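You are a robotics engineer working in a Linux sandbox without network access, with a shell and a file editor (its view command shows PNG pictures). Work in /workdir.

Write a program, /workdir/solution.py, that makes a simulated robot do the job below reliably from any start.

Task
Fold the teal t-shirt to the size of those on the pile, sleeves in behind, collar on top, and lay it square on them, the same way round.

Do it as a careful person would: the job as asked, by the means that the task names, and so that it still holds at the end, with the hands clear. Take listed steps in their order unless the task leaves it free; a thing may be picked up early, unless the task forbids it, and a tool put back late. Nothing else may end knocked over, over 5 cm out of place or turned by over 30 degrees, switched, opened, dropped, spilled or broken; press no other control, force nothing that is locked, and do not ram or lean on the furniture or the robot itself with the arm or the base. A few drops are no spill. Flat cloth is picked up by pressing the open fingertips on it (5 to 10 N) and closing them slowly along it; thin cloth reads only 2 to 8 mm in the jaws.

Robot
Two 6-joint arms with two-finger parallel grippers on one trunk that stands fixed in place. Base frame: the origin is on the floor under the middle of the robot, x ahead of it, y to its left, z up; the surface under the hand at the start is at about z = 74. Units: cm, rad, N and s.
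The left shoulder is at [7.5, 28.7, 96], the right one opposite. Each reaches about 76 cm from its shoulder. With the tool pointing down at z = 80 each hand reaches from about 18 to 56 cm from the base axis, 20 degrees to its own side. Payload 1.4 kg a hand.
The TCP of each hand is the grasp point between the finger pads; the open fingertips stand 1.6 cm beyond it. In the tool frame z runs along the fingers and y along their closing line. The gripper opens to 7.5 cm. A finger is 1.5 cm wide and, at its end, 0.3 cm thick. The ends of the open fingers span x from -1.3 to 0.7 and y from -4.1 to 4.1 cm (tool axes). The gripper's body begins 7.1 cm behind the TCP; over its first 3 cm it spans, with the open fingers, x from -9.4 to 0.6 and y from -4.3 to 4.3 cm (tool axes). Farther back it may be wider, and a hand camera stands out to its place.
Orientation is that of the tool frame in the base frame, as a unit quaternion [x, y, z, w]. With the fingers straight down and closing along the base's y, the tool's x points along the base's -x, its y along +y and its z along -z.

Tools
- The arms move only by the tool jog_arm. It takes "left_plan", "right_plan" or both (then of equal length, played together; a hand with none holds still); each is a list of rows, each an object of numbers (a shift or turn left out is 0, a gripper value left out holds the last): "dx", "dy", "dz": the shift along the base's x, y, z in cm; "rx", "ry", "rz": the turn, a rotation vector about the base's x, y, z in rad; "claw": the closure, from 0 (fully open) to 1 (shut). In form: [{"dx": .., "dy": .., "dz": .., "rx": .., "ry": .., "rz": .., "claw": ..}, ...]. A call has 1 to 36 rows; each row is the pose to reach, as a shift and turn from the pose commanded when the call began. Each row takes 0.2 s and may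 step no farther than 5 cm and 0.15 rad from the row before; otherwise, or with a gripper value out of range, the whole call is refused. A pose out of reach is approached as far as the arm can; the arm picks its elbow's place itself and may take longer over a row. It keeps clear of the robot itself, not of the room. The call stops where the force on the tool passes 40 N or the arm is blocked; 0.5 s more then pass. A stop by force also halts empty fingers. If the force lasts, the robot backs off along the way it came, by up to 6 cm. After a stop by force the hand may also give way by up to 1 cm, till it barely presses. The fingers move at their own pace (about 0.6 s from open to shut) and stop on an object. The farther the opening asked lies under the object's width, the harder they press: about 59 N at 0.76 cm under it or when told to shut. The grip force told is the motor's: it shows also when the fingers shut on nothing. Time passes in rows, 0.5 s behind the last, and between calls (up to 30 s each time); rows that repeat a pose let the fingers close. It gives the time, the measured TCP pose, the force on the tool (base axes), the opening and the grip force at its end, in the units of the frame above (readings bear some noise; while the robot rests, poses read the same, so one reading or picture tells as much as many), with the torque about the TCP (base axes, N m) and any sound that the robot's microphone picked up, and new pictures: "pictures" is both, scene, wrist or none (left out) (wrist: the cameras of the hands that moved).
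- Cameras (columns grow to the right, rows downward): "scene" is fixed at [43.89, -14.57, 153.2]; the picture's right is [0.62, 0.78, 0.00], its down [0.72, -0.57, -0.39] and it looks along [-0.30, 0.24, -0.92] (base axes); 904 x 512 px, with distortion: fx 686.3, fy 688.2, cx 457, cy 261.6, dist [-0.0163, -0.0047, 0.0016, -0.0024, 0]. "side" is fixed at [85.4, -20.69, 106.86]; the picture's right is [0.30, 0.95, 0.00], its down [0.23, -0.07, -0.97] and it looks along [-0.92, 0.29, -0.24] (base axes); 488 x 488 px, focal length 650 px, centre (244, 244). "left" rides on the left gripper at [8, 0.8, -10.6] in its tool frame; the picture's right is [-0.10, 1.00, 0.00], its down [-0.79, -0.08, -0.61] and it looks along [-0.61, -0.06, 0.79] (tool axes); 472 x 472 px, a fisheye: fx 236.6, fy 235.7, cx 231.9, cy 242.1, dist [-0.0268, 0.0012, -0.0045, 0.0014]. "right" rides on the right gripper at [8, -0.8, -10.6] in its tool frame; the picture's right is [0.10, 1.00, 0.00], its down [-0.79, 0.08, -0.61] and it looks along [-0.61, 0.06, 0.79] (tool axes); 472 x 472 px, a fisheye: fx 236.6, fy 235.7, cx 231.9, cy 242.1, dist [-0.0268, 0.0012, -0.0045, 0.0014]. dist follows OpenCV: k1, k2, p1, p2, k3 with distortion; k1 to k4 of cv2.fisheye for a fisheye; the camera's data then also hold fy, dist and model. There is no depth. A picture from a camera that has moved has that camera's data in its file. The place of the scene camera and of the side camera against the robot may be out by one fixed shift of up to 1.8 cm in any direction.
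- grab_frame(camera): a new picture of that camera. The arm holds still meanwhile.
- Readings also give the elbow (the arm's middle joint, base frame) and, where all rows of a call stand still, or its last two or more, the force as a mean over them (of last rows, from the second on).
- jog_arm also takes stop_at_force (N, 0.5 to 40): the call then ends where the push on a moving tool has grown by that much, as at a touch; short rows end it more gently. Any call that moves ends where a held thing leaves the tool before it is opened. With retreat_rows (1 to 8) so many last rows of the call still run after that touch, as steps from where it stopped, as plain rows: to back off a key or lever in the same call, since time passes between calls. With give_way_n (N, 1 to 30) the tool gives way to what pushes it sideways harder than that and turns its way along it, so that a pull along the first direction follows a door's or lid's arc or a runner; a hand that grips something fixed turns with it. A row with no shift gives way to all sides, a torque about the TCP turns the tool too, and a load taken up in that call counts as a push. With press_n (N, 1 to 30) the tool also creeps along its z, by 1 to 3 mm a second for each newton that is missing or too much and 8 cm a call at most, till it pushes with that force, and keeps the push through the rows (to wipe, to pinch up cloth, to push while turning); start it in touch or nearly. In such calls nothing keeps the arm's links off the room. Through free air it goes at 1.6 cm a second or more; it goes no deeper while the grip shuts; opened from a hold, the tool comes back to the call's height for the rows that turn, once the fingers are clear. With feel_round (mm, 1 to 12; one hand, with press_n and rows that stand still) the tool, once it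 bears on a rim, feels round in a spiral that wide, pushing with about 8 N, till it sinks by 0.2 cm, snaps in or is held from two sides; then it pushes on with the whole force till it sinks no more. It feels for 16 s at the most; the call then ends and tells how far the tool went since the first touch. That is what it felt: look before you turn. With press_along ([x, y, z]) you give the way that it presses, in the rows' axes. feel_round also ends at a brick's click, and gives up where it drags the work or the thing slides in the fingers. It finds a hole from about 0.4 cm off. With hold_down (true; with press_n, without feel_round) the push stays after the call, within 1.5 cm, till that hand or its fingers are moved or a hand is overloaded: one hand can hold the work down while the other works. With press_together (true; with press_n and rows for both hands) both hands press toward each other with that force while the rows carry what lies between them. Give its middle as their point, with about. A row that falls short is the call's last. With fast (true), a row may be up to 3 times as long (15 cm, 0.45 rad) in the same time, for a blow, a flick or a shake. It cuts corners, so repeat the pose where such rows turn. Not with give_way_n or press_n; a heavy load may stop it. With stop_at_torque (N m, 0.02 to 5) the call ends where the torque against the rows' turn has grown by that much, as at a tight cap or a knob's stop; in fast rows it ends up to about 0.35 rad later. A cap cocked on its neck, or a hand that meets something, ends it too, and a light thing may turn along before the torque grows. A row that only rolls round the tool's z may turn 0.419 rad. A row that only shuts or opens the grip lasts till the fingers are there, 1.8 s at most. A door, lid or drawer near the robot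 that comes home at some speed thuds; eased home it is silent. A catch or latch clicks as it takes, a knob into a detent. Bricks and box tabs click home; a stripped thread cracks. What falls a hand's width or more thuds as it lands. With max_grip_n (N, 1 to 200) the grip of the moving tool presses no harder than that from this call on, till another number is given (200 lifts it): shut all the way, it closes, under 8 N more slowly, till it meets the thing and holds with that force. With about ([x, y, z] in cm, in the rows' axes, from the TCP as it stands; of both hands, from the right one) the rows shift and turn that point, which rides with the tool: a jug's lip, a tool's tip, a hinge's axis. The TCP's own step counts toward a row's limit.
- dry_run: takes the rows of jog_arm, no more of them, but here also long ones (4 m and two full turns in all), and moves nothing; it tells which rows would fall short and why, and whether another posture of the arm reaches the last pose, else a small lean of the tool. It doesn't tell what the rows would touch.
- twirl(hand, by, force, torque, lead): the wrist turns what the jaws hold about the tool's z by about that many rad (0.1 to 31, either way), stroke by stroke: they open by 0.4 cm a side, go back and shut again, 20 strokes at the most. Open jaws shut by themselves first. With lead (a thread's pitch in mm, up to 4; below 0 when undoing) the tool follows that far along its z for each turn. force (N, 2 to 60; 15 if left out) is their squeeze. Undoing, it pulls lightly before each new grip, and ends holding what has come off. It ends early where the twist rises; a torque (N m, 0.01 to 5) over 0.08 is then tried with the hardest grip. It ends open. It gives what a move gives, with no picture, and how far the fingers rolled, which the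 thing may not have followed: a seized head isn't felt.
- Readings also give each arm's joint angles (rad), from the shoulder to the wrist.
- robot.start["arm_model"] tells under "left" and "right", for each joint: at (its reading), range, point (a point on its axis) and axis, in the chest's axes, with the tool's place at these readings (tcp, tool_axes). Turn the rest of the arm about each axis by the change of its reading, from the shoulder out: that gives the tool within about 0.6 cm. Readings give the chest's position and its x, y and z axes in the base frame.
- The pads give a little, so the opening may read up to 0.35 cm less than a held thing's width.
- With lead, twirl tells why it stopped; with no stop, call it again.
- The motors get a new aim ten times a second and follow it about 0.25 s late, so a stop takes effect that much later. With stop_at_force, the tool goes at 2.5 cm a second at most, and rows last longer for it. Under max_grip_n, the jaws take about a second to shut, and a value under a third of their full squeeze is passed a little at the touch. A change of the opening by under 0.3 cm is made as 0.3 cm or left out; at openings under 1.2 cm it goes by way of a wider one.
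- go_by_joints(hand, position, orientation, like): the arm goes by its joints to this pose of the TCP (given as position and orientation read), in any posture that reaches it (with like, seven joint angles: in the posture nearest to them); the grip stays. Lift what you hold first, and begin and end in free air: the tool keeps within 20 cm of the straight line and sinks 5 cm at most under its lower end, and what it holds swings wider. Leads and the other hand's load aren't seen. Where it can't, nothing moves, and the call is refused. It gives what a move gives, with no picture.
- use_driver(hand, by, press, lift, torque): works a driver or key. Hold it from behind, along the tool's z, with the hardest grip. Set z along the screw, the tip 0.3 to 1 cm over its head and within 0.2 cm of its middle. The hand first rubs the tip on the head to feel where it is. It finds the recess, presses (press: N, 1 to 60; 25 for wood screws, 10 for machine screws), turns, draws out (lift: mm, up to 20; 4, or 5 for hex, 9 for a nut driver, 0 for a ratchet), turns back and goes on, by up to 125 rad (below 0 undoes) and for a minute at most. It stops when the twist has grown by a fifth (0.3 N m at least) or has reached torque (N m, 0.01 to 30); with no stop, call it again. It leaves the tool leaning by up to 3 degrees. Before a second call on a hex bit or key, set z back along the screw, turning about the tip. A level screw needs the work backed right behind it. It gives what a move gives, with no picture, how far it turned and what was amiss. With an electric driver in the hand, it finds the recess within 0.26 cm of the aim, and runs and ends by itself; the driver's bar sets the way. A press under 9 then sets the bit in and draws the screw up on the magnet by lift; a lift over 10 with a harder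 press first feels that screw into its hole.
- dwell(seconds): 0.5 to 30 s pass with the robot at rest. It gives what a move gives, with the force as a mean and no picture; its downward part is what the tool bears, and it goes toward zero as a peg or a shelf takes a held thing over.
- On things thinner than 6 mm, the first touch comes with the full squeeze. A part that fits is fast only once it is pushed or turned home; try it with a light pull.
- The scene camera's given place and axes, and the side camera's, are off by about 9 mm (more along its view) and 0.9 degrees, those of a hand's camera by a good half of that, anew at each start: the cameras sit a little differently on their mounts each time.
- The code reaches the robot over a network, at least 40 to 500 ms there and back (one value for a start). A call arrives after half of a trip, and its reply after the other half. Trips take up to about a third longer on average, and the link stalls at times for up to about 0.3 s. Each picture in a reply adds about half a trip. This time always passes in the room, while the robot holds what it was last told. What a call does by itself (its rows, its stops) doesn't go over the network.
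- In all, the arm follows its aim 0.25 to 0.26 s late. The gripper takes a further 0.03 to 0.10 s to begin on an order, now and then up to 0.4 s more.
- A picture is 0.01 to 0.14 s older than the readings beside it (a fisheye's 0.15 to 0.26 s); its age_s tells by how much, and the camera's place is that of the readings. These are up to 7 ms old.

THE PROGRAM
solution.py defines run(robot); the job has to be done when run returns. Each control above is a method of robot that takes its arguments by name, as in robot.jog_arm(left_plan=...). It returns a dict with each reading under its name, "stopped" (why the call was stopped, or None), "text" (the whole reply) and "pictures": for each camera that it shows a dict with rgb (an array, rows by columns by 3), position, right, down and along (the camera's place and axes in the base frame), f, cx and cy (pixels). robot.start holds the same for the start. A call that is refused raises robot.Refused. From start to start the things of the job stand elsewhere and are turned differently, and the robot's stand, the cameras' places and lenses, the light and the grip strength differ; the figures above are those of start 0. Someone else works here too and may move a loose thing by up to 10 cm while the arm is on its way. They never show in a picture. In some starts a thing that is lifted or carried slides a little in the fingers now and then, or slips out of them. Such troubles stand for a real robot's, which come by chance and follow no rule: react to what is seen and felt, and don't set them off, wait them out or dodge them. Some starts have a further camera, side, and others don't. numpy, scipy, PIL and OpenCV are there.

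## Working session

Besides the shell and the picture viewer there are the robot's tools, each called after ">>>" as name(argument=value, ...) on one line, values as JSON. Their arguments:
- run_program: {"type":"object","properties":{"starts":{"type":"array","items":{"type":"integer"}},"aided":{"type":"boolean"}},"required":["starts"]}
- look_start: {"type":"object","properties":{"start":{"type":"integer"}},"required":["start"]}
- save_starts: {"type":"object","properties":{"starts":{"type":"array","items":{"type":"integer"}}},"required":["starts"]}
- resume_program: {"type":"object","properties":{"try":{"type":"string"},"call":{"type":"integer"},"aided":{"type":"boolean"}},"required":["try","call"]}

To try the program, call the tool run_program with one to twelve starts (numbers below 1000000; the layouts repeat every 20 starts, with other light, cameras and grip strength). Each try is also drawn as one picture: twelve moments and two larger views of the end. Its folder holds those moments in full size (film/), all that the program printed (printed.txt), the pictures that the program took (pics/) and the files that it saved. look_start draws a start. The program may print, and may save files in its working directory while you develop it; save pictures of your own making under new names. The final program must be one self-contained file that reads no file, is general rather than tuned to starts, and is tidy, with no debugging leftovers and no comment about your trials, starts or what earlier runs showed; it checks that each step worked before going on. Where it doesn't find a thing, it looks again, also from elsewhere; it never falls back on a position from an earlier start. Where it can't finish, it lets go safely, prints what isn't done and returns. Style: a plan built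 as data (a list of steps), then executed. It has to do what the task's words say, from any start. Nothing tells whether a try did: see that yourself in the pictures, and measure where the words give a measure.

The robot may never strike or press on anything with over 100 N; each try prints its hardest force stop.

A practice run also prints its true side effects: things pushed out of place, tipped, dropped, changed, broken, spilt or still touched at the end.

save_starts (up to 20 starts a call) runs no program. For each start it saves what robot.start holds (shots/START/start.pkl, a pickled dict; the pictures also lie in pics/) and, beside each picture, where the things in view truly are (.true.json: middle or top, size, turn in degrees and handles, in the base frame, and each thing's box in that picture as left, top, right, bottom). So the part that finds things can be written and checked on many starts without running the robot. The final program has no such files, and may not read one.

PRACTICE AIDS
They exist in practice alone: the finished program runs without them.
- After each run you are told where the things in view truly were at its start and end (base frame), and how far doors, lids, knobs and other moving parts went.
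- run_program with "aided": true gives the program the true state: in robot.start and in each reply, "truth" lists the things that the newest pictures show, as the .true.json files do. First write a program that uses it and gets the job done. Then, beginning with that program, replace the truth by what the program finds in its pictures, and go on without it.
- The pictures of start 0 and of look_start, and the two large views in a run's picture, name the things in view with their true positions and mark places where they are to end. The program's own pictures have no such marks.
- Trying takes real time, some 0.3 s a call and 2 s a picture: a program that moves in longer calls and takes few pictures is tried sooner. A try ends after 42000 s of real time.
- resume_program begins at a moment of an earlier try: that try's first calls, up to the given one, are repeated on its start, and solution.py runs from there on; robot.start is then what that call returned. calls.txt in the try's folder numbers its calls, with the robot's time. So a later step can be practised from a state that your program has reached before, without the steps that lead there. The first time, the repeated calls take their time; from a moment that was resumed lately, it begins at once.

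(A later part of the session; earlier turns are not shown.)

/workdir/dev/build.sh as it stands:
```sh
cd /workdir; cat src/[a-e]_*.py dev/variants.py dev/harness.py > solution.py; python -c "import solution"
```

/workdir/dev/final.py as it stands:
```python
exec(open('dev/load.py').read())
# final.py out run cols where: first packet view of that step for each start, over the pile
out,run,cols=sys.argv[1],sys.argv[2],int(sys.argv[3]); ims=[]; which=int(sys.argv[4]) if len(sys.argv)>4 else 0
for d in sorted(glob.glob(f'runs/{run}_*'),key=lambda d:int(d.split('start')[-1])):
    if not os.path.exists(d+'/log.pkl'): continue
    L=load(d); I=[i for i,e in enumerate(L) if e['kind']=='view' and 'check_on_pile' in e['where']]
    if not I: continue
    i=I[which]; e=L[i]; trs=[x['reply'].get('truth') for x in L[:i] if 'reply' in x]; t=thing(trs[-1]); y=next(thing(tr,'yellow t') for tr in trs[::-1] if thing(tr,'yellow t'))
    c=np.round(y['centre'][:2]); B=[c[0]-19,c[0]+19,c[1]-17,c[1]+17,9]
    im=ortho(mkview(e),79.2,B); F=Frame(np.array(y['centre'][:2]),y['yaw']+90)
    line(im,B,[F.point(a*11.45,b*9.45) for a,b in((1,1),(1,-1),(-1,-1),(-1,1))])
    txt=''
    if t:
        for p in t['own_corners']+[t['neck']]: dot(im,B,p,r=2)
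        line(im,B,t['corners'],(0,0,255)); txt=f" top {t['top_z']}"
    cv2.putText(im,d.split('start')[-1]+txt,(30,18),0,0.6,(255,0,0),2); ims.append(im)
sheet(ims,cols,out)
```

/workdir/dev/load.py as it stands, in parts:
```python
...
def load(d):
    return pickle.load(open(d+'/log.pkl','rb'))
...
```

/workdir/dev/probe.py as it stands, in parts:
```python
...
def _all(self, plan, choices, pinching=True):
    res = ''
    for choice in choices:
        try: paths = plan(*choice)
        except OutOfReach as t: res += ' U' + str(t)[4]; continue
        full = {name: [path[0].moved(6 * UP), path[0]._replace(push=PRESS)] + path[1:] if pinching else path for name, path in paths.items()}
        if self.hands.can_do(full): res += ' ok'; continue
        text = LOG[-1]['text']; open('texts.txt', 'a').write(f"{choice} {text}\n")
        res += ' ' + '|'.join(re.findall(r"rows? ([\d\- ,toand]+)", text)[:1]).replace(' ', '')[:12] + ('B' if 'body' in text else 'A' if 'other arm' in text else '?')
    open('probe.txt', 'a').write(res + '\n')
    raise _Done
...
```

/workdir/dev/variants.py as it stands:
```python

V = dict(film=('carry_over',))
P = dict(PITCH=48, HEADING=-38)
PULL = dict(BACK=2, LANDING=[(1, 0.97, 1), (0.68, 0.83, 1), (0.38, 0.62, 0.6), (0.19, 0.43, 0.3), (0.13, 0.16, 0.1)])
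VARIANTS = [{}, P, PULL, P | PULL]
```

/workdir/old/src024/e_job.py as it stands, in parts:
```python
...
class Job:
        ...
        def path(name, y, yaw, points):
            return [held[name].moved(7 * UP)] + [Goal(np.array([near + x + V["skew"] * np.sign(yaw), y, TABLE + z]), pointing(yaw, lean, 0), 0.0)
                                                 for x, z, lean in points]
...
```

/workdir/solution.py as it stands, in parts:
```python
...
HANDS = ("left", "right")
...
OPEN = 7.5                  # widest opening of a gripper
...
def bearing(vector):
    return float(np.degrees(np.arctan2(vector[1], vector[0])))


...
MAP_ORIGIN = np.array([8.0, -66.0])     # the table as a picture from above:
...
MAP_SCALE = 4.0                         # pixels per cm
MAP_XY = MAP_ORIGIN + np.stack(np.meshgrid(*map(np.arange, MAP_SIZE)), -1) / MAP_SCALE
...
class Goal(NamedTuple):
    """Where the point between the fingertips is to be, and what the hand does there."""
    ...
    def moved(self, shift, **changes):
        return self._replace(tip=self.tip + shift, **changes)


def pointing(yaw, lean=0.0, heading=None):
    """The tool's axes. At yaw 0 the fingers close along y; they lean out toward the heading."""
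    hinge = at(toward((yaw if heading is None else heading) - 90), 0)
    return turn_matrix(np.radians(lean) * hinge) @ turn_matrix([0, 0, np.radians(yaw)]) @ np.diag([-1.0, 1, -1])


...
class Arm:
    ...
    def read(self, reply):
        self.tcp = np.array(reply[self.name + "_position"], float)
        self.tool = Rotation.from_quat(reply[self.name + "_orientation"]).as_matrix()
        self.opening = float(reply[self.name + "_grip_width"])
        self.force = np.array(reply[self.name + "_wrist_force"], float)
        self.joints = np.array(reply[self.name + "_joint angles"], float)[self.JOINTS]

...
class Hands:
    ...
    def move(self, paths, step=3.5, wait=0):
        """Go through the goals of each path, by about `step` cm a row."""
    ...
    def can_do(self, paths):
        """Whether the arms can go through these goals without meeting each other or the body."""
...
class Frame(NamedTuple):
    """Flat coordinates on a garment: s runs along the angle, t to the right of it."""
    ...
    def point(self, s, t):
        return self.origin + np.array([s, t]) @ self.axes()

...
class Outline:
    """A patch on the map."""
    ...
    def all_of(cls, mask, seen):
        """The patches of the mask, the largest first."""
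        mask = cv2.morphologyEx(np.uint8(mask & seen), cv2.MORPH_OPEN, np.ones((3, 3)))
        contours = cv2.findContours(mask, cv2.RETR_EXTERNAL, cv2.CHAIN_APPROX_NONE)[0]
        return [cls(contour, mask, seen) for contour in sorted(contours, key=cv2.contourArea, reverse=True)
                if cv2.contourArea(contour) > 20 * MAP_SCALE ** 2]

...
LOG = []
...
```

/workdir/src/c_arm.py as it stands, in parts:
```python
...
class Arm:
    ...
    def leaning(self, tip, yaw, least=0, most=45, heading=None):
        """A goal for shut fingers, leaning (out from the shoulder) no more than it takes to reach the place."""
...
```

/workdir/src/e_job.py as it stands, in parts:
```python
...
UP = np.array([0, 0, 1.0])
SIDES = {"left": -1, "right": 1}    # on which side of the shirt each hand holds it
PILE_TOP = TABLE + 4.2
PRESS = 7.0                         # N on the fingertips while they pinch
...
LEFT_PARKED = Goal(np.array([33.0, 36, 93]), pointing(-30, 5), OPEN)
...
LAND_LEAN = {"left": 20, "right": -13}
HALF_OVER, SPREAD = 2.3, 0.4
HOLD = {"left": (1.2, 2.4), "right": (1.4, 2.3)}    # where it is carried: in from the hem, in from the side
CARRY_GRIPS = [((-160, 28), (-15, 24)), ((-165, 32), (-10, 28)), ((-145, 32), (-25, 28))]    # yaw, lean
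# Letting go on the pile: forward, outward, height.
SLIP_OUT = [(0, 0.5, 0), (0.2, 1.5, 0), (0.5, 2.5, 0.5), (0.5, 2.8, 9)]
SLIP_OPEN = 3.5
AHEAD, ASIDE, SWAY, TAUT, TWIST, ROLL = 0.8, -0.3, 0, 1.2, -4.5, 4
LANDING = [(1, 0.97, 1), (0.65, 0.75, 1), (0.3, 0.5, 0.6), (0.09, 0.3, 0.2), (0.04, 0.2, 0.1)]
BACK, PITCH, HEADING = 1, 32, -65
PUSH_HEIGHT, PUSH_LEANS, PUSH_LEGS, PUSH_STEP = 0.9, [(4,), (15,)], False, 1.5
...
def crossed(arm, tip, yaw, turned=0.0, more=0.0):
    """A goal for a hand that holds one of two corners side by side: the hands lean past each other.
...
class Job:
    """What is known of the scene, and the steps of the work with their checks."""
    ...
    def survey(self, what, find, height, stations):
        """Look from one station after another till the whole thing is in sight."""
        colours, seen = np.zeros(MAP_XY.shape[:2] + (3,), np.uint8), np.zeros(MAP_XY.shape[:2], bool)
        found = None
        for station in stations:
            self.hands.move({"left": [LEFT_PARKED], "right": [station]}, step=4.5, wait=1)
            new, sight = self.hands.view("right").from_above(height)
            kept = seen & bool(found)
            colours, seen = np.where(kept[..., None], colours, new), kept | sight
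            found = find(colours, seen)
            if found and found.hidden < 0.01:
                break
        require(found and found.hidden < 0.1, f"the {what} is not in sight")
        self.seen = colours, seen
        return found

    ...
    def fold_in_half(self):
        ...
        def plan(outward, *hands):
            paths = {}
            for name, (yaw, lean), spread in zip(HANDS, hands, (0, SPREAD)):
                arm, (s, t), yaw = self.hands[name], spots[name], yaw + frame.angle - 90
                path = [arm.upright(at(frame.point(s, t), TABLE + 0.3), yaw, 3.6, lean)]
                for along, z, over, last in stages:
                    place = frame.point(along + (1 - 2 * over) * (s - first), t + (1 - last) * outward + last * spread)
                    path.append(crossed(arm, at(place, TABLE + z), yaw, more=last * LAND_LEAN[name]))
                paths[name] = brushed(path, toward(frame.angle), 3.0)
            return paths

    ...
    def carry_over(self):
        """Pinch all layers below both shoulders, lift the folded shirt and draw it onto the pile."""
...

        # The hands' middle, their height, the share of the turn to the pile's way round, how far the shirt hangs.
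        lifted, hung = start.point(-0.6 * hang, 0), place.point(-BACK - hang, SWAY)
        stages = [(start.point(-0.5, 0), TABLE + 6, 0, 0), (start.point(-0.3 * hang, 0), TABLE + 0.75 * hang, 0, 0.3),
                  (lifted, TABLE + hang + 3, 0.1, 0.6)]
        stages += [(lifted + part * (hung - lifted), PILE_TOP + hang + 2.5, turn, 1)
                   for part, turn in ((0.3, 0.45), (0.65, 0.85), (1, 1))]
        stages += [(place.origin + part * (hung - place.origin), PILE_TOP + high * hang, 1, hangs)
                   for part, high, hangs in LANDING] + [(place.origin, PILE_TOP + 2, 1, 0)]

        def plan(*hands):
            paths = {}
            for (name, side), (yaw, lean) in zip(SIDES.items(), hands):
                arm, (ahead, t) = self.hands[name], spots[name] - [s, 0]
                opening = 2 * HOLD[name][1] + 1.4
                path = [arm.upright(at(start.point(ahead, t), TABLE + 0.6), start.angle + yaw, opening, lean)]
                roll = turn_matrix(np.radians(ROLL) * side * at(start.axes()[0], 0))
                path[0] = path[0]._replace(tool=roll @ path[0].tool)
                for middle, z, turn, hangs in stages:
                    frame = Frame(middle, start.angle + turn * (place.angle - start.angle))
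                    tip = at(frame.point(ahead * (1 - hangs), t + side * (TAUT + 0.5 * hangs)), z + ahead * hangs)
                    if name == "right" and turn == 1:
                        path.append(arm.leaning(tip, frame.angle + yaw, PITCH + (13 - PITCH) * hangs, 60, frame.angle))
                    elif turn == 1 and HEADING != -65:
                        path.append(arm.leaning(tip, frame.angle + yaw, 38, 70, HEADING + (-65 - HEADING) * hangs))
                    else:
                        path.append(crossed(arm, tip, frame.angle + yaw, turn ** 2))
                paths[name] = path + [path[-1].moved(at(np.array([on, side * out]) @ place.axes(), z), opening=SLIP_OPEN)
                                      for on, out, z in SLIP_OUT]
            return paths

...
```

```bash
cd /workdir && python - <<'E'
p='src/e_job.py'; s=open(p).read()
s=s.replace("kept = seen & bool(found)","kept = seen & (bool(found) | ~sight)")
s=s.replace("HALF_OVER, SPREAD = 2.3, 0.4","HALF_OVER, DRIFT, SPREAD = 1.7, 1.0, {'left': -0.3, 'right': 0.1}")
s=s.replace('''            for name, (yaw, lean), spread in zip(HANDS, hands, (0, SPREAD)):
''','''            for name, (yaw, lean) in zip(HANDS, hands):
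''')
s=s.replace("t + (1 - last) * outward + last * spread)","t + (1 - last) * (outward + DRIFT) + last * SPREAD[name])")
s=s.replace('HOLD = {"left": (1.2, 2.4), "right": (1.4, 2.3)} ','HOLD = {"left": (1.8, 2.4), "right": (1.9, 2.3)} ')
s=s.replace("= 0.8, -0.3, 0, 1.2, -4.5, 4","= 1.4, -0.3, 0, 1.2, -4.5, 4")
s=s.replace("BACK, PITCH, HEADING = 1, 32, -65","BACK, PITCH, HEADING = 1, 48, -38")
open(p,'w').write(s)
E
cat > dev/probe2.py <<'E'

# ---- dry-run probe
class _Done(Exception): pass
def _all(self, plan, choices, pinching=True):
    res = ''
    for choice in choices:
        try: paths = plan(*choice)
        except OutOfReach as t: res += ' U' + str(t)[4]; continue
        full = {name: [path[0].moved(6 * UP), path[0]._replace(push=PRESS)] + path for name, path in paths.items()}
        yaw = round(bearing(-paths['left'][0].tool[:2, 0]) - 90)
        if self.hands.can_do(full): res += f' ok{yaw}'; continue
        text = LOG[-1]['text']; open('texts.txt', 'a').write(f"{choice} {text}\n")
        res += ' ' + text[0] + '|'.join(re.findall(r"rows? ([\d\- ,toand]+)", text)[:1]).replace(' ', '')[:9] + ('B' if 'body' in text else 'A' if 'other arm' in text else '?')
    open('probe.txt', 'a').write(res + '\n')
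    raise _Done
def run(robot):
    global CARRY_GRIPS
    number = int(os.getcwd().split('start')[-1].split('_')[0])
    job = Job(robot); Job.first_possible = _all
    job.hands.move({"left": [LEFT_PARKED], "right": [Goal(np.array([35.0, -30, 100]), pointing(0, 14), OPEN)]}, step=4.5)
    pile = [(38, -30, 12), (49.3, -23, 27), (36, -31, -10), (44, -26, 0)][(number // 20) % 4]
    CARRY_GRIPS = [((yaw, lean), (-15, 24)) for lean in (28, 20, 12, 36) for yaw in (-160, -170, -180)]
    for x, y, a in ((36, 3, 88), (34.5, 1.5, 90), (33, 2, 96), (33, 0, 82), (31.5, 2, 90)):
        F = Frame(np.array([x, y], float), a)
        P = [F.point(s * 11.6, t * 10.3) for s, t in ((1, 1), (1, -1), (-1, -1), (-1, 1))]
        m = cv2.fillPoly(np.zeros(MAP_XY.shape[:2], np.uint8), [np.int32((np.array(P) - MAP_ORIGIN) * MAP_SCALE)], 1) > 0
        job.shirt = Outline.all_of(m, np.ones_like(m))[0]
        job.pile, job.size, job.room = Frame(np.array(pile[:2], float), pile[2]), np.array([22.9, 18.9]), (15, 63)
        open('probe.txt', 'a').write(f"{pile} {x, y, a}:")
        try: job.carry_over()
        except _Done: pass
E
sh dev/build.sh; cat dev/probe2.py >> solution.py; python -c "import solution"
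```

```text
(no output)
```

>>> run_program(starts=[4320,4343,4366,4389], aided=true)

```text
start 4320: the program ran to its end; ended at 14 s after 49 calls; force stops 0; side effects: none; picture: runs/028_start4320/film.png
truly, at the start (base frame, cm): teal t-shirt middle [39.4, 2.7, 75.2], its own corners (two of the hem, then the upper outer ends) [[42.2, 21.0, 75.1], [38.6, 17.2, 74.2], [52.2, 10.7, 74.9], [43.3, -6.2, 74.6]], the middle of its top edge [45.2, -14.0, 74.2], 47% lying open; folded yellow t-shirt middle [45.3, -38.8, 77.1], turned -102.0 degrees; folded white t-shirt middle [45.1, -38.8, 75.0], turned -104.0 degrees
truly, at the end (base frame, cm): teal t-shirt middle [39.4, 2.7, 75.2], its own corners (two of the hem, then the upper outer ends) [[42.2, 21.0, 75.1], [38.6, 17.2, 74.2], [52.2, 10.7, 74.9], [43.3, -6.2, 74.6]], the middle of its top edge [45.2, -14.0, 74.2], 47% lying open; folded yellow t-shirt middle [45.3, -38.8, 77.1], turned -102.0 degrees; folded white t-shirt middle [45.1, -38.8, 75.0], turned -104.0 degrees

start 4343: the program ran to its end; ended at 19 s after 61 calls; force stops 0; side effects: none; picture: runs/028_start4343/film.png
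truly, at the start (base frame, cm): teal t-shirt middle [42.8, 2.5, 75.2], its own corners (two of the hem, then the upper outer ends) [[45.0, 20.9, 75.1], [41.5, 16.9, 74.2], [55.3, 11.0, 74.8], [47.0, -6.3, 74.6]], the middle of its top edge [49.2, -14.0, 74.2], 46% lying open; folded yellow t-shirt middle [48.0, -37.9, 77.1], turned -122.0 degrees; folded white t-shirt middle [47.8, -37.1, 75.0], turned -124.0 degrees
truly, at the end (base frame, cm): teal t-shirt middle [42.8, 2.5, 75.2], its own corners (two of the hem, then the upper outer ends) [[45.0, 20.9, 75.1], [41.5, 16.9, 74.2], [55.3, 11.0, 74.8], [47.0, -6.3, 74.6]], the middle of its top edge [49.2, -14.0, 74.2], 46% lying open; folded yellow t-shirt middle [48.0, -37.9, 77.1], turned -122.0 degrees; folded white t-shirt middle [47.8, -37.1, 75.0], turned -124.0 degrees

start 4366: the program ran to its end; ended at 3 s after 1 calls; force stops 0; side effects: none; picture: runs/028_start4366/film.png
truly, at the start (base frame, cm): teal t-shirt middle [33.9, -9.5, 75.2], its own corners (two of the hem, then the upper outer ends) [[41.1, 7.6, 75.1], [36.7, 4.7, 74.2], [48.3, -4.8, 74.8], [35.5, -19.1, 74.6]], the middle of its top edge [35.5, -27.2, 74.2], 47% lying open; folded yellow t-shirt middle [44.9, -46.7, 77.1], turned -95.0 degrees; folded white t-shirt middle [44.7, -46.8, 75.0], turned -98.0 degrees
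truly, at the end (base frame, cm): teal t-shirt middle [33.9, -9.5, 75.2], its own corners (two of the hem, then the upper outer ends) [[41.1, 7.6, 75.1], [36.7, 4.7, 74.2], [48.3, -4.8, 74.8], [35.5, -19.1, 74.6]], the middle of its top edge [35.5, -27.2, 74.2], 47% lying open; folded yellow t-shirt middle [44.9, -46.7, 77.1], turned -95.0 degrees; folded white t-shirt middle [44.7, -46.8, 75.0], turned -98.0 degrees

start 4389: the program ran to its end; ended at 9 s after 21 calls; force stops 0; side effects: none; picture: runs/028_start4389/film.png
truly, at the start (base frame, cm): teal t-shirt middle [42.6, 7.1, 75.2], its own corners (two of the hem, then the upper outer ends) [[46.1, 25.3, 75.1], [42.3, 21.6, 74.2], [55.7, 14.7, 74.8], [46.2, -2.0, 74.6]], the middle of its top edge [47.8, -9.9, 74.2], 47% lying open; folded yellow t-shirt middle [47.8, -35.4, 77.1], turned -77.0 degrees; folded white t-shirt middle [47.7, -34.5, 75.0], turned -79.0 degrees
truly, at the end (base frame, cm): teal t-shirt middle [42.6, 7.1, 75.2], its own corners (two of the hem, then the upper outer ends) [[46.1, 25.3, 75.1], [42.3, 21.6, 74.2], [55.7, 14.7, 74.8], [46.2, -2.0, 74.6]], the middle of its top edge [47.8, -9.9, 74.2], 47% lying open; folded yellow t-shirt middle [47.8, -35.4, 77.1], turned -77.0 degrees; folded white t-shirt middle [47.7, -34.5, 75.0], turned -79.0 degrees
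```

```bash
cd /workdir && cat runs/028_*/probe.txt; sh dev/build.sh
```

```text
(38, -30, 12) (36, 3, 88): ok-164 ok-174 Ul ok-163 ok-173 Ul ok-163 ok-173 Ul ok-165 ok-175 Ul
(38, -30, 12) (34.5, 1.5, 90): ok-162 ok-172 Ul ok-161 ok-171 Ul ok-161 ok-171 Ul ok-163 ok-173 Ul
(38, -30, 12) (33, 2, 96): l2B l2B l2,4,5,6B l2,4,5B l2,4,5,6,7B l2,4B ok-155 l4B l4,5B l2,3,4B l2B l2B
(38, -30, 12) (33, 0, 82): ok-170 ok-180 l2,4B ok-169 ok-179 l2,4,5B ok-169 ok-179 l2,4,5,6,7B l2B ok-181 l4B
(38, -30, 12) (31.5, 2, 90): l2,3,4B l2,3,4B Ul l1,2,3,4B l1,2,3,4B Ul l2,3,4B l2,3,4,5B Ul l1,2,3,4B l2,3,4B Ul
(49.3, -23, 27) (36, 3, 88): ok-164 ok-174 ok-184 ok-163 ok-173 ok-183 ok-163 ok-173 ok-183 ok-165 ok-175 ok-185
(49.3, -23, 27) (34.5, 1.5, 90): l2B l2,4B l4B l4B ok-171 ok-181 ok-161 ok-171 l4B l2B l2B ok-183
(49.3, -23, 27) (33, 2, 96): l2,3,4B l1,2,3,4B l2,3,4B l2,3,4B l2,3,4B l2,3,4B l2,3,4B l2,3,4B l2,3,4B l2,3,4B l2,3,4B l2,3,4B
(49.3, -23, 27) (33, 0, 82): l2,3,4B l2,4,5,6,7B l2,3,4,5B l2,4,5,6,7B l2,4,5,6,7B l2,3,4,5B l2,4,5,6,7B l2,4,5,6,7B l2,3,4,5B l2,3,4B l2,4,5,6,7B l2,4,5B
(49.3, -23, 27) (31.5, 2, 90): l1,2,3,4B l1,2,3,4B l2,3,4,5B l1,2,3,4B l1,2,3,4,5B l1,2,3,4,5B l1,2,3,4B l1,2,3,4B l1,2,3,4,5B l1,2,3,4B l1,2,3,4B l2,3,4,5B
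(36, -31, -10) (36, 3, 88): Ul Ul Ul Ul Ul Ul Ul Ul Ul Ul Ul Ul
(36, -31, -10) (34.5, 1.5, 90): Ul Ul Ul Ul Ul Ul Ul Ul Ul Ul Ul Ul
(36, -31, -10) (33, 2, 96): Ul Ul Ul Ul Ul Ul Ul Ul Ul Ul Ul Ul
(36, -31, -10) (33, 0, 82): Ul Ul Ul Ul Ul Ul Ul Ul Ul Ul Ul Ul
(36, -31, -10) (31.5, 2, 90): Ul Ul Ul Ul Ul Ul Ul Ul Ul Ul Ul Ul
(44, -26, 0) (36, 3, 88): ok-164 Ul Ul ok-163 Ul Ul ok-163 Ul Ul ok-165 Ul Ul
(44, -26, 0) (34.5, 1.5, 90): ok-162 Ul Ul ok-161 Ul Ul ok-161 Ul Ul ok-163 Ul Ul
(44, -26, 0) (33, 2, 96): l2B Ul Ul ok-155 Ul Ul ok-155 Ul Ul l2B Ul Ul
(44, -26, 0) (33, 0, 82): ok-170 Ul Ul ok-169 Ul Ul ok-169 Ul Ul ok-171 Ul Ul
(44, -26, 0) (31.5, 2, 90): l2,3,4B Ul Ul l1,2,3,4B Ul Ul l2,4,5,6,7B Ul Ul l1,2,3,4B Ul Ul
```

```bash
cd /workdir && python - <<'E'
p='src/e_job.py'; s=open(p).read()
s=s.replace('''CARRY_GRIPS = [((-160, 28), (-15, 24)), ((-165, 32), (-10, 28)), ((-145, 32), (-25, 28))]    # yaw, lean
''','''# Ways to take it, the best first: how much farther in the left hand pinches; yaw and lean of each hand.
CARRY_GRIPS = [(inward, *hands) for inward in (0, 1.2, 2.4) for hands in (
    ((-160, 28), (-15, 24)), ((-160, 18), (-15, 24)), ((-170, 20), (-10, 28)), ((-145, 20), (-25, 28)))]
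''')
s=s.replace('''        def plan(*hands):
            paths = {}
            for (name, side), (yaw, lean) in zip(SIDES.items(), hands):
                arm, (ahead, t) = self.hands[name], spots[name] - [s, 0]
''','''        def plan(inward, *hands):
            paths = {}
            for (name, side), (yaw, lean) in zip(SIDES.items(), hands):
                arm, (ahead, t) = self.hands[name], spots[name] - [s, -inward * (name == "left")]
''')
s=s.replace('''                    if name == "right" and turn == 1:
                        path.append(arm.leaning(tip, frame.angle + yaw, PITCH + (13 - PITCH) * hangs, 60, frame.angle))
                    elif turn == 1 and HEADING != -65:
                        path.append(arm.leaning(tip, frame.angle + yaw, 38, 70, HEADING + (-65 - HEADING) * hangs))
                    else:
                        path.append(crossed(arm, tip, frame.angle + yaw, turn ** 2))
''','''                    if turn < 1:
                        path.append(crossed(arm, tip, frame.angle + yaw, turn ** 2))
                    elif name == "left":
                        path.append(arm.leaning(tip, frame.angle + yaw, 38, 70, HEADING + (-65 - HEADING) * hangs))
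                    else:
                        path.append(arm.leaning(tip, frame.angle + yaw, PITCH + (13 - PITCH) * hangs, 70, frame.angle))
''')
s=s.replace("[(place.origin, PILE_TOP + 2, 1, 0)]","[(place.origin, PILE_TOP + RELEASE, 1, 0)]")
s=s.replace("BACK, PITCH, HEADING = 1, 48, -38","BACK, PITCH, HEADING, RELEASE = 1, 48, -38, 2")
open(p,'w').write(s)
E
cat > dev/variants.py <<'E'

V = dict(film=())
PULL = dict(BACK=2, LANDING=[(1, 0.97, 1), (0.68, 0.83, 1), (0.38, 0.62, 0.6), (0.19, 0.43, 0.3), (0.13, 0.16, 0.1)])
HIGH = dict(BACK=2, RELEASE=3, LANDING=[(1, 0.97, 1), (0.68, 0.83, 1), (0.38, 0.62, 0.6), (0.17, 0.45, 0.3), (0.08, 0.3, 0.1)])
VARIANTS = [PULL, HIGH, PULL | dict(PITCH=60), HIGH | dict(PITCH=60, HALF_OVER=2.3)]
E
sh dev/build.sh; python dev/fake.py 4400 600 | tail -12
python - <<'E'
import os; os.chdir('/workdir')
exec(open('dev/load.py').read())
print([np.round([*e['pile'][0],e['pile'][1]]).astype(int).tolist() for d in sorted(glob.glob('runs/02[67]_*')) for e in [e for e in load(d) if e.get('tag')=='carry'][:1]])
E
```

```text
The shirt lies folded on the pile.
5 stop=None | l n=6 p=[43.75, -17.26, 91.23] F=[0, 0, 9] w=3.5 g=0 | r n=6 p=[45.62, -40.03, 91.04] F=[0, 0, 9] w=3.5 g=0
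  # miss {'left': [0.24, -0.39, 0.35], 'right': [0.53, -0.21, 0.38]}
55 jog_arm check_on_pile/look_at_shirt/survey/move/jog t=109.2 real=5 stop=None | l n=22 p=[32.99, 36.11, 94.59] F=[0, 0, 9] w=7.5 g=0 | r n=22 p=[32.81, -30.07, 101.58] F=[0, 0, 9] w=7.5 g=0
  # miss {'left': [0.04, 0.01, -0.0], 'right': [0.21, -0.0, 0.01]}
56 grab_frame check_on_pile/look_at_shirt/survey/view t=109.5 real=5 stop=None
  # placed {'beneath': [[1.29, 0.09], -2.0], 'excess': [-1.98, -2.37]}

[[48, -22, 16], [39, -28, 11], [45, -23, 25], [36, -28, 6], [44, -26, 20], [43, -28, 21], [36, -28, 7], [31, -32, 2], [44, -26, 25], [41, -29, 20], [43, -28, 19], [41, -27, 18], [40, -29, 15], [37, -28, 4], [36, -28, -2], [40, -29, 19], [39, -29, 12], [36, -28, 6], [41, -29, 16], [49, -23, 27], [45, -26, 22], [31, -32, 2], [45, -27, 21]]
```

>>> run_program(starts=[4403,4432,4445,4467,4480,4509,4526,4553,4562,4598,4611,4635], aided=true)

```text
start 4403: the program ran to its end; ended at 142 s after 64 calls; force stops 0; side effects: none; picture: runs/029_start4403/film.png
truly, at the start (base frame, cm): teal t-shirt middle [42.8, 2.5, 75.2], its own corners (two of the hem, then the upper outer ends) [[45.0, 20.9, 75.1], [41.5, 16.9, 74.2], [55.3, 11.0, 74.8], [47.0, -6.3, 74.6]], the middle of its top edge [49.2, -14.0, 74.2], 46% lying open; folded yellow t-shirt middle [48.0, -37.9, 77.1], turned -122.0 degrees; folded white t-shirt middle [47.8, -37.1, 75.0], turned -124.0 degrees
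truly, at the end (base frame, cm): teal t-shirt middle [47.2, -34.7, 79.4], its own corners (two of the hem, then the upper outer ends) [[55.2, -35.8, 79.0], [48.9, -40.6, 79.1], [52.9, -36.0, 78.7], [49.7, -35.9, 79.3]], the middle of its top edge [56.0, -43.1, 78.2], 32% lying open; folded yellow t-shirt middle [46.9, -35.5, 77.1], turned -128.0 degrees; folded white t-shirt middle [46.7, -35.1, 75.0], turned -127.0 degrees; wooden cruet stand middle [73.6, -34.0, 75.3], turned 90.0 degrees
The shirt lies folded on the pile.

start 4432: the program ran to its end; ended at 130 s after 67 calls; force stops 0; side effects: none; picture: runs/029_start4432/film.png
truly, at the start (base frame, cm): teal t-shirt middle [30.5, -2.2, 75.2], its own corners (two of the hem, then the upper outer ends) [[37.9, 14.8, 75.1], [33.4, 12.0, 74.2], [44.9, 2.4, 74.9], [32.0, -11.8, 74.6]], the middle of its top edge [31.9, -19.9, 74.2], 47% lying open; folded yellow t-shirt middle [38.1, -39.6, 77.1], turned -104.0 degrees; folded white t-shirt middle [38.0, -39.4, 75.0], turned -106.0 degrees
truly, at the end (base frame, cm): teal t-shirt middle [37.5, -37.3, 79.4], its own corners (two of the hem, then the upper outer ends) [[46.9, -35.8, 79.2], [43.4, -44.5, 78.9], [32.7, -40.9, 79.0], [40.1, -38.6, 80.4]], the middle of its top edge [49.2, -39.4, 78.3], 30% lying open; folded yellow t-shirt middle [37.9, -38.1, 77.1], turned -108.0 degrees; folded white t-shirt middle [37.7, -38.1, 75.0], turned -108.0 degrees
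The shirt lies folded on the pile.

start 4445: the program ran to its end; ended at 94 s after 52 calls; force stops 0; side effects: none; picture: runs/029_start4445/film.png
truly, at the start (base frame, cm): teal t-shirt middle [36.2, 10.5, 75.2], its own corners (two of the hem, then the upper outer ends) [[44.6, 27.1, 75.1], [39.9, 24.5, 74.2], [50.9, 14.2, 74.8], [37.2, 0.8, 74.6]], the middle of its top edge [36.6, -7.2, 74.2], 47% lying open; folded yellow t-shirt middle [36.0, -27.9, 77.1], turned -92.0 degrees; folded white t-shirt middle [35.9, -27.8, 75.0], turned -95.0 degrees
truly, at the end (base frame, cm): teal t-shirt middle [36.0, -27.6, 79.3], its own corners (two of the hem, then the upper outer ends) [[42.1, -23.5, 79.0], [42.6, -31.3, 78.9], [38.4, -25.7, 78.6], [39.3, -27.2, 79.5]], the middle of its top edge [47.9, -28.8, 78.1], 31% lying open; folded yellow t-shirt middle [36.0, -27.9, 77.1], turned -92.0 degrees; folded white t-shirt middle [35.9, -27.8, 75.0], turned -95.0 degrees
Not done: lay the shirt square on the pile (the shirt is not folded to the pile's size).

start 4467: the program ran to its end; ended at 144 s after 110 calls; force stops 0; side effects: none; picture: runs/029_start4467/film.png
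truly, at the start (base frame, cm): teal t-shirt middle [30.7, -2.2, 75.2], its own corners (two of the hem, then the upper outer ends) [[36.2, 15.5, 75.1], [32.0, 12.2, 74.2], [44.5, 3.9, 74.9], [33.3, -11.6, 74.6]], the middle of its top edge [34.0, -19.6, 74.2], 47% lying open; folded yellow t-shirt middle [32.5, -40.8, 77.1], turned -71.0 degrees; folded white t-shirt middle [32.3, -40.3, 75.0], turned -74.0 degrees; wooden cruet stand middle [63.6, -34.0, 75.3], turned 90.0 degrees; checked napkin middle [68.9, -0.5, 75.3], its own corners [[83.1, 14.2, 74.0], [57.3, 17.0, 74.0], [58.0, -17.0, 74.0], [74.2, -18.6, 74.0]], 65% lying open
truly, at the end (base frame, cm): teal t-shirt middle [35.2, 2.4, 75.1], its own corners (two of the hem, then the upper outer ends) [[30.4, 7.2, 74.9], [39.5, 6.5, 75.0], [41.6, 6.3, 75.2], [35.9, 4.9, 76.0]], the middle of its top edge [36.6, 16.2, 74.2], 35% lying open; folded yellow t-shirt middle [32.7, -40.0, 77.1], turned -77.0 degrees; folded white t-shirt middle [32.6, -39.7, 75.0], turned -76.0 degrees; bread basket middle [69.0, 34.0, 76.0], turned 90.0 degrees
While trying to lay the shirt square on the pile: the arms cannot get there together.
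While trying to lay the shirt square on the pile: the arms cannot get there together.
While trying to lay the shirt square on the pile: the arms cannot get there together.
Not done: lay the shirt square on the pile (the shirt still lies on the table).

start 4480: the program ran to its end; ended at 149 s after 63 calls; force stops 0; side effects: none; picture: runs/029_start4480/film.png
truly, at the start (base frame, cm): teal t-shirt middle [39.4, 2.7, 75.2], its own corners (two of the hem, then the upper outer ends) [[42.2, 21.0, 75.1], [38.6, 17.2, 74.2], [52.2, 10.7, 74.9], [43.3, -6.2, 74.6]], the middle of its top edge [45.2, -14.0, 74.2], 47% lying open; folded yellow t-shirt middle [45.3, -38.8, 77.1], turned -102.0 degrees; folded white t-shirt middle [45.1, -38.8, 75.0], turned -104.0 degrees
truly, at the end (base frame, cm): teal t-shirt middle [43.7, -37.7, 79.5], its own corners (two of the hem, then the upper outer ends) [[41.0, -37.3, 78.4], [48.2, -44.4, 78.7], [45.2, -41.6, 78.3], [47.3, -34.5, 78.3]], the middle of its top edge [56.4, -39.3, 78.3], 34% lying open; folded yellow t-shirt middle [45.1, -37.9, 77.1], turned -107.0 degrees; folded white t-shirt middle [44.9, -37.5, 75.0], turned -108.0 degrees; wooden cruet stand middle [73.6, -34.0, 75.3], turned 90.0 degrees
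The shirt lies folded on the pile.

start 4509: the program ran to its end; ended at 136 s after 63 calls; force stops 0; side effects: none; picture: runs/029_start4509/film.png
truly, at the start (base frame, cm): teal t-shirt middle [42.6, 7.1, 75.2], its own corners (two of the hem, then the upper outer ends) [[46.1, 25.3, 75.1], [42.3, 21.6, 74.2], [55.7, 14.7, 74.8], [46.2, -2.0, 74.6]], the middle of its top edge [47.8, -9.9, 74.2], 47% lying open; folded yellow t-shirt middle [47.8, -35.4, 77.1], turned -77.0 degrees; folded white t-shirt middle [47.7, -34.5, 75.0], turned -79.0 degrees
truly, at the end (base frame, cm): teal t-shirt middle [46.7, -33.7, 79.5], its own corners (two of the hem, then the upper outer ends) [[53.3, -27.8, 78.9], [53.9, -37.5, 79.0], [49.8, -30.9, 78.6], [48.9, -32.8, 79.5]], the middle of its top edge [58.0, -30.9, 78.3], 30% lying open; folded yellow t-shirt middle [47.1, -34.5, 77.1], turned -77.0 degrees; folded white t-shirt middle [47.0, -33.9, 75.0], turned -78.0 degrees; wooden cruet stand middle [73.6, -29.0, 75.3], turned 90.0 degrees
The shirt lies folded on the pile.

start 4526: the program ran to its end; ended at 144 s after 73 calls; force stops 0; side effects: none; picture: runs/029_start4526/film.png
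truly, at the start (base frame, cm): teal t-shirt middle [33.9, -9.5, 75.2], its own corners (two of the hem, then the upper outer ends) [[41.1, 7.6, 75.1], [36.7, 4.7, 74.2], [48.3, -4.8, 74.8], [35.5, -19.1, 74.6]], the middle of its top edge [35.5, -27.2, 74.2], 47% lying open; folded yellow t-shirt middle [44.9, -46.7, 77.1], turned -95.0 degrees; folded white t-shirt middle [44.7, -46.8, 75.0], turned -98.0 degrees
truly, at the end (base frame, cm): teal t-shirt middle [44.8, -45.7, 79.4], its own corners (two of the hem, then the upper outer ends) [[50.9, -41.1, 79.0], [48.8, -52.8, 79.7], [49.0, -40.5, 79.1], [47.3, -48.6, 79.4]], the middle of its top edge [55.9, -50.9, 76.6], 30% lying open; folded yellow t-shirt middle [44.6, -45.6, 77.1], turned -101.0 degrees; folded white t-shirt middle [44.2, -46.1, 75.0], turned -101.0 degrees; wooden cruet stand middle [73.6, -44.0, 75.3], turned 90.0 degrees
Not done: lay the shirt square on the pile (the shirt is not folded to the pile's size).

start 4553: the program ran to its end; ended at 123 s after 64 calls; force stops 0; side effects: none; picture: runs/029_start4553/film.png
truly, at the start (base frame, cm): teal t-shirt middle [47.9, -3.9, 75.2], its own corners (two of the hem, then the upper outer ends) [[57.4, 12.0, 75.1], [52.6, 9.8, 74.2], [62.8, -1.2, 74.9], [48.2, -13.7, 74.6]], the middle of its top edge [47.0, -21.6, 74.2], 47% lying open; folded yellow t-shirt middle [45.6, -40.3, 77.1], turned -91.0 degrees; folded white t-shirt middle [45.4, -40.1, 75.0], turned -93.0 degrees
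truly, at the end (base frame, cm): teal t-shirt middle [44.3, -39.9, 79.5], its own corners (two of the hem, then the upper outer ends) [[39.9, -39.3, 78.5], [51.1, -43.9, 78.5], [45.3, -41.5, 78.2], [45.2, -35.2, 78.3]], the middle of its top edge [57.6, -39.4, 78.0], 33% lying open; folded yellow t-shirt middle [45.4, -39.2, 77.1], turned -86.0 degrees; folded white t-shirt middle [45.4, -38.6, 75.0], turned -88.0 degrees
Not done: lay the shirt square on the pile (the shirt does not lie square on the pile).

start 4562: the program ran to its end; ended at 139 s after 67 calls; force stops 0; side effects: none; picture: runs/029_start4562/film.png
truly, at the start (base frame, cm): teal t-shirt middle [46.5, -1.5, 75.2], its own corners (two of the hem, then the upper outer ends) [[50.9, 16.5, 75.1], [46.9, 13.0, 74.2], [59.9, 5.4, 74.8], [49.7, -10.7, 74.6]], the middle of its top edge [50.9, -18.7, 74.2], 47% lying open; folded yellow t-shirt middle [42.2, -40.6, 77.1], turned -84.0 degrees; folded white t-shirt middle [42.2, -39.9, 75.0], turned -87.0 degrees
truly, at the end (base frame, cm): teal t-shirt middle [40.9, -40.2, 79.5], its own corners (two of the hem, then the upper outer ends) [[45.8, -34.9, 78.9], [46.4, -44.6, 79.2], [46.3, -35.8, 78.6], [44.0, -39.8, 79.2]], the middle of its top edge [53.0, -39.5, 78.3], 32% lying open; folded yellow t-shirt middle [41.9, -39.6, 77.1], turned -84.0 degrees; folded white t-shirt middle [42.1, -39.2, 75.0], turned -85.0 degrees
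The shirt lies folded on the pile.

start 4598: the program ran to its end; ended at 125 s after 63 calls; force stops 0; side effects: none; picture: runs/029_start4598/film.png
truly, at the start (base frame, cm): teal t-shirt middle [46.9, 3.5, 75.2], its own corners (two of the hem, then the upper outer ends) [[50.9, 21.6, 75.1], [47.0, 18.0, 74.2], [60.2, 10.7, 74.8], [50.2, -5.7, 74.6]], the middle of its top edge [51.6, -13.6, 74.2], 47% lying open; folded yellow t-shirt middle [41.9, -34.5, 77.1], turned -84.0 degrees; folded white t-shirt middle [41.9, -33.8, 75.0], turned -86.0 degrees
truly, at the end (base frame, cm): teal t-shirt middle [40.8, -33.1, 79.4], its own corners (two of the hem, then the upper outer ends) [[46.3, -27.8, 79.0], [46.5, -36.1, 79.4], [45.2, -26.2, 79.1], [43.5, -34.9, 80.0]], the middle of its top edge [53.2, -33.8, 78.3], 30% lying open; folded yellow t-shirt middle [41.7, -33.2, 77.1], turned -85.0 degrees; folded white t-shirt middle [41.9, -32.8, 75.0], turned -85.0 degrees
The shirt lies folded on the pile.

start 4611: the program ran to its end; ended at 163 s after 67 calls; force stops 0; side effects: none; picture: runs/029_start4611/film.png
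truly, at the start (base frame, cm): teal t-shirt middle [36.6, -11.9, 75.2], its own corners (two of the hem, then the upper outer ends) [[40.3, 6.3, 75.1], [36.5, 2.6, 74.2], [49.8, -4.5, 74.9], [40.1, -21.0, 74.6]], the middle of its top edge [41.6, -28.9, 74.2], 47% lying open; folded yellow t-shirt middle [50.4, -49.9, 77.1], turned -87.0 degrees; folded white t-shirt middle [50.5, -49.5, 75.0], turned -89.0 degrees
truly, at the end (base frame, cm): teal t-shirt middle [49.1, -47.4, 79.1], its own corners (two of the hem, then the upper outer ends) [[54.8, -42.7, 79.1], [55.2, -52.3, 79.0], [52.4, -41.9, 79.1], [51.0, -47.8, 79.8]], the middle of its top edge [61.7, -47.0, 77.5], 31% lying open; folded yellow t-shirt middle [49.5, -49.4, 77.1], turned -88.0 degrees; folded white t-shirt middle [49.8, -48.1, 75.0], turned -88.0 degrees
The shirt lies folded on the pile.

start 4635: the program ran to its end; ended at 133 s after 70 calls; force stops 0; side effects: none; picture: runs/029_start4635/film.png
truly, at the start (base frame, cm): teal t-shirt middle [37.8, 2.6, 75.2], its own corners (two of the hem, then the upper outer ends) [[47.2, 18.6, 75.1], [42.4, 16.4, 74.2], [52.7, 5.3, 74.9], [38.1, -7.2, 74.6]], the middle of its top edge [37.0, -15.1, 74.2], 47% lying open; folded yellow t-shirt middle [40.2, -36.1, 77.1], turned -91.0 degrees; folded white t-shirt middle [40.0, -36.0, 75.0], turned -94.0 degrees
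truly, at the end (base frame, cm): teal t-shirt middle [39.1, -34.3, 79.6], its own corners (two of the hem, then the upper outer ends) [[43.6, -31.6, 79.0], [43.8, -38.9, 79.1], [43.3, -27.8, 79.7], [42.4, -36.2, 79.1]], the middle of its top edge [50.5, -35.4, 78.3], 29% lying open; folded yellow t-shirt middle [39.9, -34.6, 77.1], turned -93.0 degrees; folded white t-shirt middle [39.8, -34.9, 75.0], turned -93.0 degrees
Not done: lay the shirt square on the pile (the shirt is not folded to the pile's size).
```

```bash
cd /workdir && python dev/final.py view/f.jpg 029 4; python dev/ln.py 029; python dev/hd.py 029 | cut -c1-150; python dev/p5.py 029 | tail -3; grep -h "# placed" runs/029*/log.txt; grep -v miss runs/029_start4467/log.txt | grep -A26 -m1 "# carry" | grep "#" | cut -c1-200
```

```text
4403 v4 len 23.2 | table L 21.4 R 22.6 neck 22.7, 1.3 hem 16.6 w 19.6/18.9 h 3.8 | pile L 20.2 R 21.6 neck 22.1, 0.7 hem 15.9 w 21.1/18.9 h 3.5
4432 v5 len 21.9 | table L 20.5 R 21.1 neck 20.6, 2.2 hem 16.2 w 15.0/18.7 h 5.3 | pile L 20.0 R 17.4 neck 20.5,-0.9 hem 16.9 w 20.1/19.0 h 4.6
4445 v6 len 22.6 | table L 21.6 R 21.6 neck 22.0, 1.5 hem 16.6 w 18.7/19.8 h 3.5 | pile L 20.6 R 20.6 neck 21.6, 1.4 hem 16.1 w 19.5/19.9 h 3.6
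4480 v8 len 23.2 | table L 21.4 R 22.0 neck 22.6, 0.7 hem 16.5 w 20.4/19.9 h 4.0 | pile L 22.0 R 20.2 neck 22.1,-0.7 hem 10.8 w 21.3/17.4 h 5.2
4509 v9 len 22.7 | table L 21.0 R 21.8 neck 21.8, 0.9 hem 16.7 w 18.3/19.6 h 3.7 | pile L 19.7 R 21.8 neck 21.1, 0.3 hem 16.5 w 19.5/19.8 h 3.7
4526 v10 len 24.3 | table L 22.4 R 23.8 neck 23.7, 1.5 hem 15.6 w 15.7/18.7 h 3.9 | pile L 20.8 R 22.2 neck 21.6, 2.2 hem 14.7 w 16.9/18.5 h 3.9
4553 v11 len 22.9 | table L 21.3 R 21.5 neck 22.3, 0.7 hem 16.3 w 18.7/17.8 h 4.2 | pile L 25.7 R 19.7 neck 23.1, 1.1 hem 10.8 w 18.6/16.2 h 4.6
4562 v0 len 24.4 | table L 22.5 R 22.9 neck 23.8, 0.4 hem 15.7 w 18.4/19.7 h 2.9 | pile L 20.9 R 21.3 neck 21.8, 1.2 hem 14.9 w 19.8/19.7 h 4.4
4598 v1 len 23.6 | table L 22.2 R 23.2 neck 23.5, 1.5 hem 16.1 w 17.3/17.6 h 3.5 | pile L 20.1 R 21.8 neck 21.5, 1.8 hem 15.0 w 18.2/19.5 h 4.1
4611 v2 len 23.8 | table L 21.4 R 23.9 neck 23.4, 1.2 hem 16.5 w 17.7/17.7 h 3.8 | pile L 18.6 R 23.1 neck 21.7, 1.0 hem 15.0 w 18.0/19.6 h 3.3
4635 v3 len 24.5 | table L 23.1 R 23.6 neck 24.1, 1.8 hem 14.9 w 15.9/18.7 h 3.6 | pile L 18.9 R 22.2 neck 20.7, 1.2 hem 14.0 w 17.7/18.7 h 4.2
029 4403 a 4.4 b 6.3 | L in 0.4 down 2.5 w 0.59>0.59 sag  5 | R in 0.6 (top 1.8) down 0.9 w 0.68>0.67 sag  3  [[0, [-160, 18], [-15, 24]]]
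029 4432 a 4.2 b 5.1 | L in 1.3 down 2.3 w 0.57>0.49 sag  3 | R in 2.2 (top -1.6) down 1.9 w 0.73>0.70 sag  3  [[0, [-160, 28], [-15, 24]]]
029 4445 a 5.4 b 3.1 | L in 1.0 down 1.3 w 0.46>0.44 sag  2 | R in -1.0 (top 2.6) down 2.3 w 0.61>0.59 sag  3  [[0, [-160, 28], [-15, 24]]]
029 4480 a 4.5 b 3.7 | L in -0.2 down 3.0 w 0.45>0.45 sag 17 | R in 0.7 (top 2.5) down 1.2 w 0.69>0.67 sag  4 DROP [[0, [-160, 28], [-15, 24]]]
029 4509 a 4.4 b 5.0 | L in 0.5 down 2.7 w 0.63>0.61 sag  2 | R in 1.6 (top 1.4) down 1.9 w 0.70>0.68 sag  3  [[0, [-160, 28], [-15, 24]]]
029 4526 a 4.2 b 3.6 | L in 1.8 down 1.8 w 0.66>0.66 sag  2 | R in 2.2 (top 2.2) down 1.5 w 0.77>0.77 sag  2  [[0, [-160, 28], [-15, 24]]]
029 4553 a 4.3 b 4.3 | L in -0.3 down 2.1 w 0.42>0.42 sag 20 | R in -0.1 (top 2.1) down 1.6 w 0.88>0.85 sag  5 DROP [[0, [-160, 28], [-15, 24]]]
029 4562 a 5.0 b 4.0 | L in 0.8 down 1.6 w 0.47>0.47 sag  4 | R in 0.6 (top 2.3) down 1.5 w 0.74>0.71 sag  3  [[0, [-160, 28], [-15, 24]]]
029 4598 a 4.5 b 5.0 | L in 2.0 down 1.5 w 0.57>0.48 sag  3 | R in 0.9 (top 2.2) down 1.4 w 0.66>0.66 sag  3  [[0, [-160, 28], [-15, 24]]]
029 4611 a 4.4 b 6.4 | L in 1.1 down 2.1 w 0.65>0.61 sag  3 | R in 2.2 (top -0.4) down 1.9 w 0.68>0.68 sag  2  [[0, [-160, 28], [-15, 24]]]
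029 4635 a 5.1 b 5.8 | L in 1.0 down 0.7 w 0.47>0.47 sag  2 | R in 2.7 (top 1.6) down 1.5 w 0.70>0.70 sag  3  [[0, [-160, 28], [-15, 24]]]
mean [ 9.3 90.4 10.1 -1.1 18.2 18.4 88.8 22.9  1.3 21.8 -8.8 22.6  8.9 18.9 87.6] 
sd   [0.8 1.2 0.4 0.8 1.2 0.7 1.4 1.  0.8 0.8 1.  1.  0.9 0.8 3.6]
flat: neck t, ang | strip: neck t, far shoulder s,t, hem width, ang | halved: neck s,t, FL s,t, FR s,t, fold width, ang
  # placed {'beneath': [[0.44, 0.87], 3.0], 'excess': [-1.9, 1.95]}
  # placed {'beneath': [[0.26, 0.55], -1.0], 'excess': [-2.01, 1.27]}
  # placed {'beneath': [[0.2, -0.16], -4.0], 'excess': [-3.17, 1.84]}
  # placed {'beneath': [[1.32, 0.04], -4.0], 'excess': [0.18, 2.35]}
  # placed {'beneath': [[0.41, 1.0], -1.0], 'excess': [-1.74, 1.13]}
  # placed {'beneath': [[0.47, -0.44], 2.0], 'excess': [-2.68, 0.12]}
  # placed {'beneath': [[2.25, -0.26], 0.0], 'excess': [1.61, 2.38]}
  # placed {'beneath': [[0.99, -0.41], -1.0], 'excess': [-1.05, 1.52]}
  # placed {'beneath': [[0.62, 0.08], 1.0], 'excess': [-1.2, 0.64]}
  # placed {'beneath': [[0.35, 1.69], -1.0], 'excess': [-1.28, 1.52]}
  # placed {'beneath': [[1.07, 0.56], -4.0], 'excess': [-2.84, 0.37]}
  # carry {'box': [[34.9, 3.64], 93.0], 'length': 25.09, 'width': 20.61, 'spots': {'left': [2.12, -7.45], 'right': [2.02, 8.08]}, 'pile': [[31.48, -30.36], -1.08]}
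  # dry {'text': "right hand would fall short: row 20, 21, 22, 23, 24, 25 (row 20: the arm would meet the robot's body; short by 2.1 cm and 0.14 rad; another posture of the arm reaches the last pose)"
  # dry {'text': "right hand would fall short: row 20, 21, 22, 23, 24, 25 (row 20: the arm would meet the robot's body; short by 2.1 cm and 0.14 rad; another posture of the arm reaches the last pose)"
  # dry {'text': "right hand would fall short: row 20, 21, 22, 23, 24, 25 (row 20: the arm would meet the robot's body; short by 2.1 cm and 0.14 rad; another posture of the arm reaches the last pose)"
  # dry {'text': "left hand would fall short: row 2 (row 2: the arm would meet the robot's body; short by 1.1 cm and 0.017 rad; another posture of the arm reaches the last pose)\nright hand would fall
  # dry {'text': "right hand would fall short: row 20, 21, 22, 23, 24, 25 (row 20: the arm would meet the robot's body; short by 2.1 cm and 0.14 rad; another posture of the arm reaches the last pose)"
  # dry {'text': "right hand would fall short: row 20, 21, 22, 23, 24, 25 (row 20: the arm would meet the robot's body; short by 2.1 cm and 0.14 rad; another posture of the arm reaches the last pose)"
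  # dry {'text': "right hand would fall short: row 20, 21, 22, 23, 24, 25 (row 20: the arm would meet the robot's body; short by 2.1 cm and 0.14 rad; another posture of the arm reaches the last pose)"
  # dry {'text': "right hand would fall short: row 20, 21 (row 20: the arm would meet the robot's body; short by 2.0 cm and 0.122 rad; another posture of the arm reaches the last pose)"}
  # dry {'text': "left hand would fall short: row 16 (row 16: the arm would meet the other arm; short by 0.4 cm and 0.0 rad; no clear posture reaches the last pose from here; it does with the tool tur
  # dry {'text': "left hand would fall short: row 16 (row 16: the arm would meet the other arm; short by 0.4 cm and 0.0 rad; no clear posture reaches the last pose from here; it does with the tool tur
  # dry {'text': "right hand would fall short: row 20, 21, 22, 23, 24, 25 (row 20: the arm would meet the robot's body; short by 2.1 cm and 0.14 rad; another posture of the arm reaches the last pose)"
  # dry {'text': "right hand would fall short: row 20, 21 (row 20: the arm would meet the robot's body; short by 2.0 cm and 0.122 rad; another posture of the arm reaches the last pose)"}
  # trouble {'text': 'Traceback (most recent call last):\n  File "solution.py", line 1105, in fault_in\n    action(job)\n    ~~~~~~^^^^^\n  File "solution.py", line 1051, in carry_over\n    self.handl
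```

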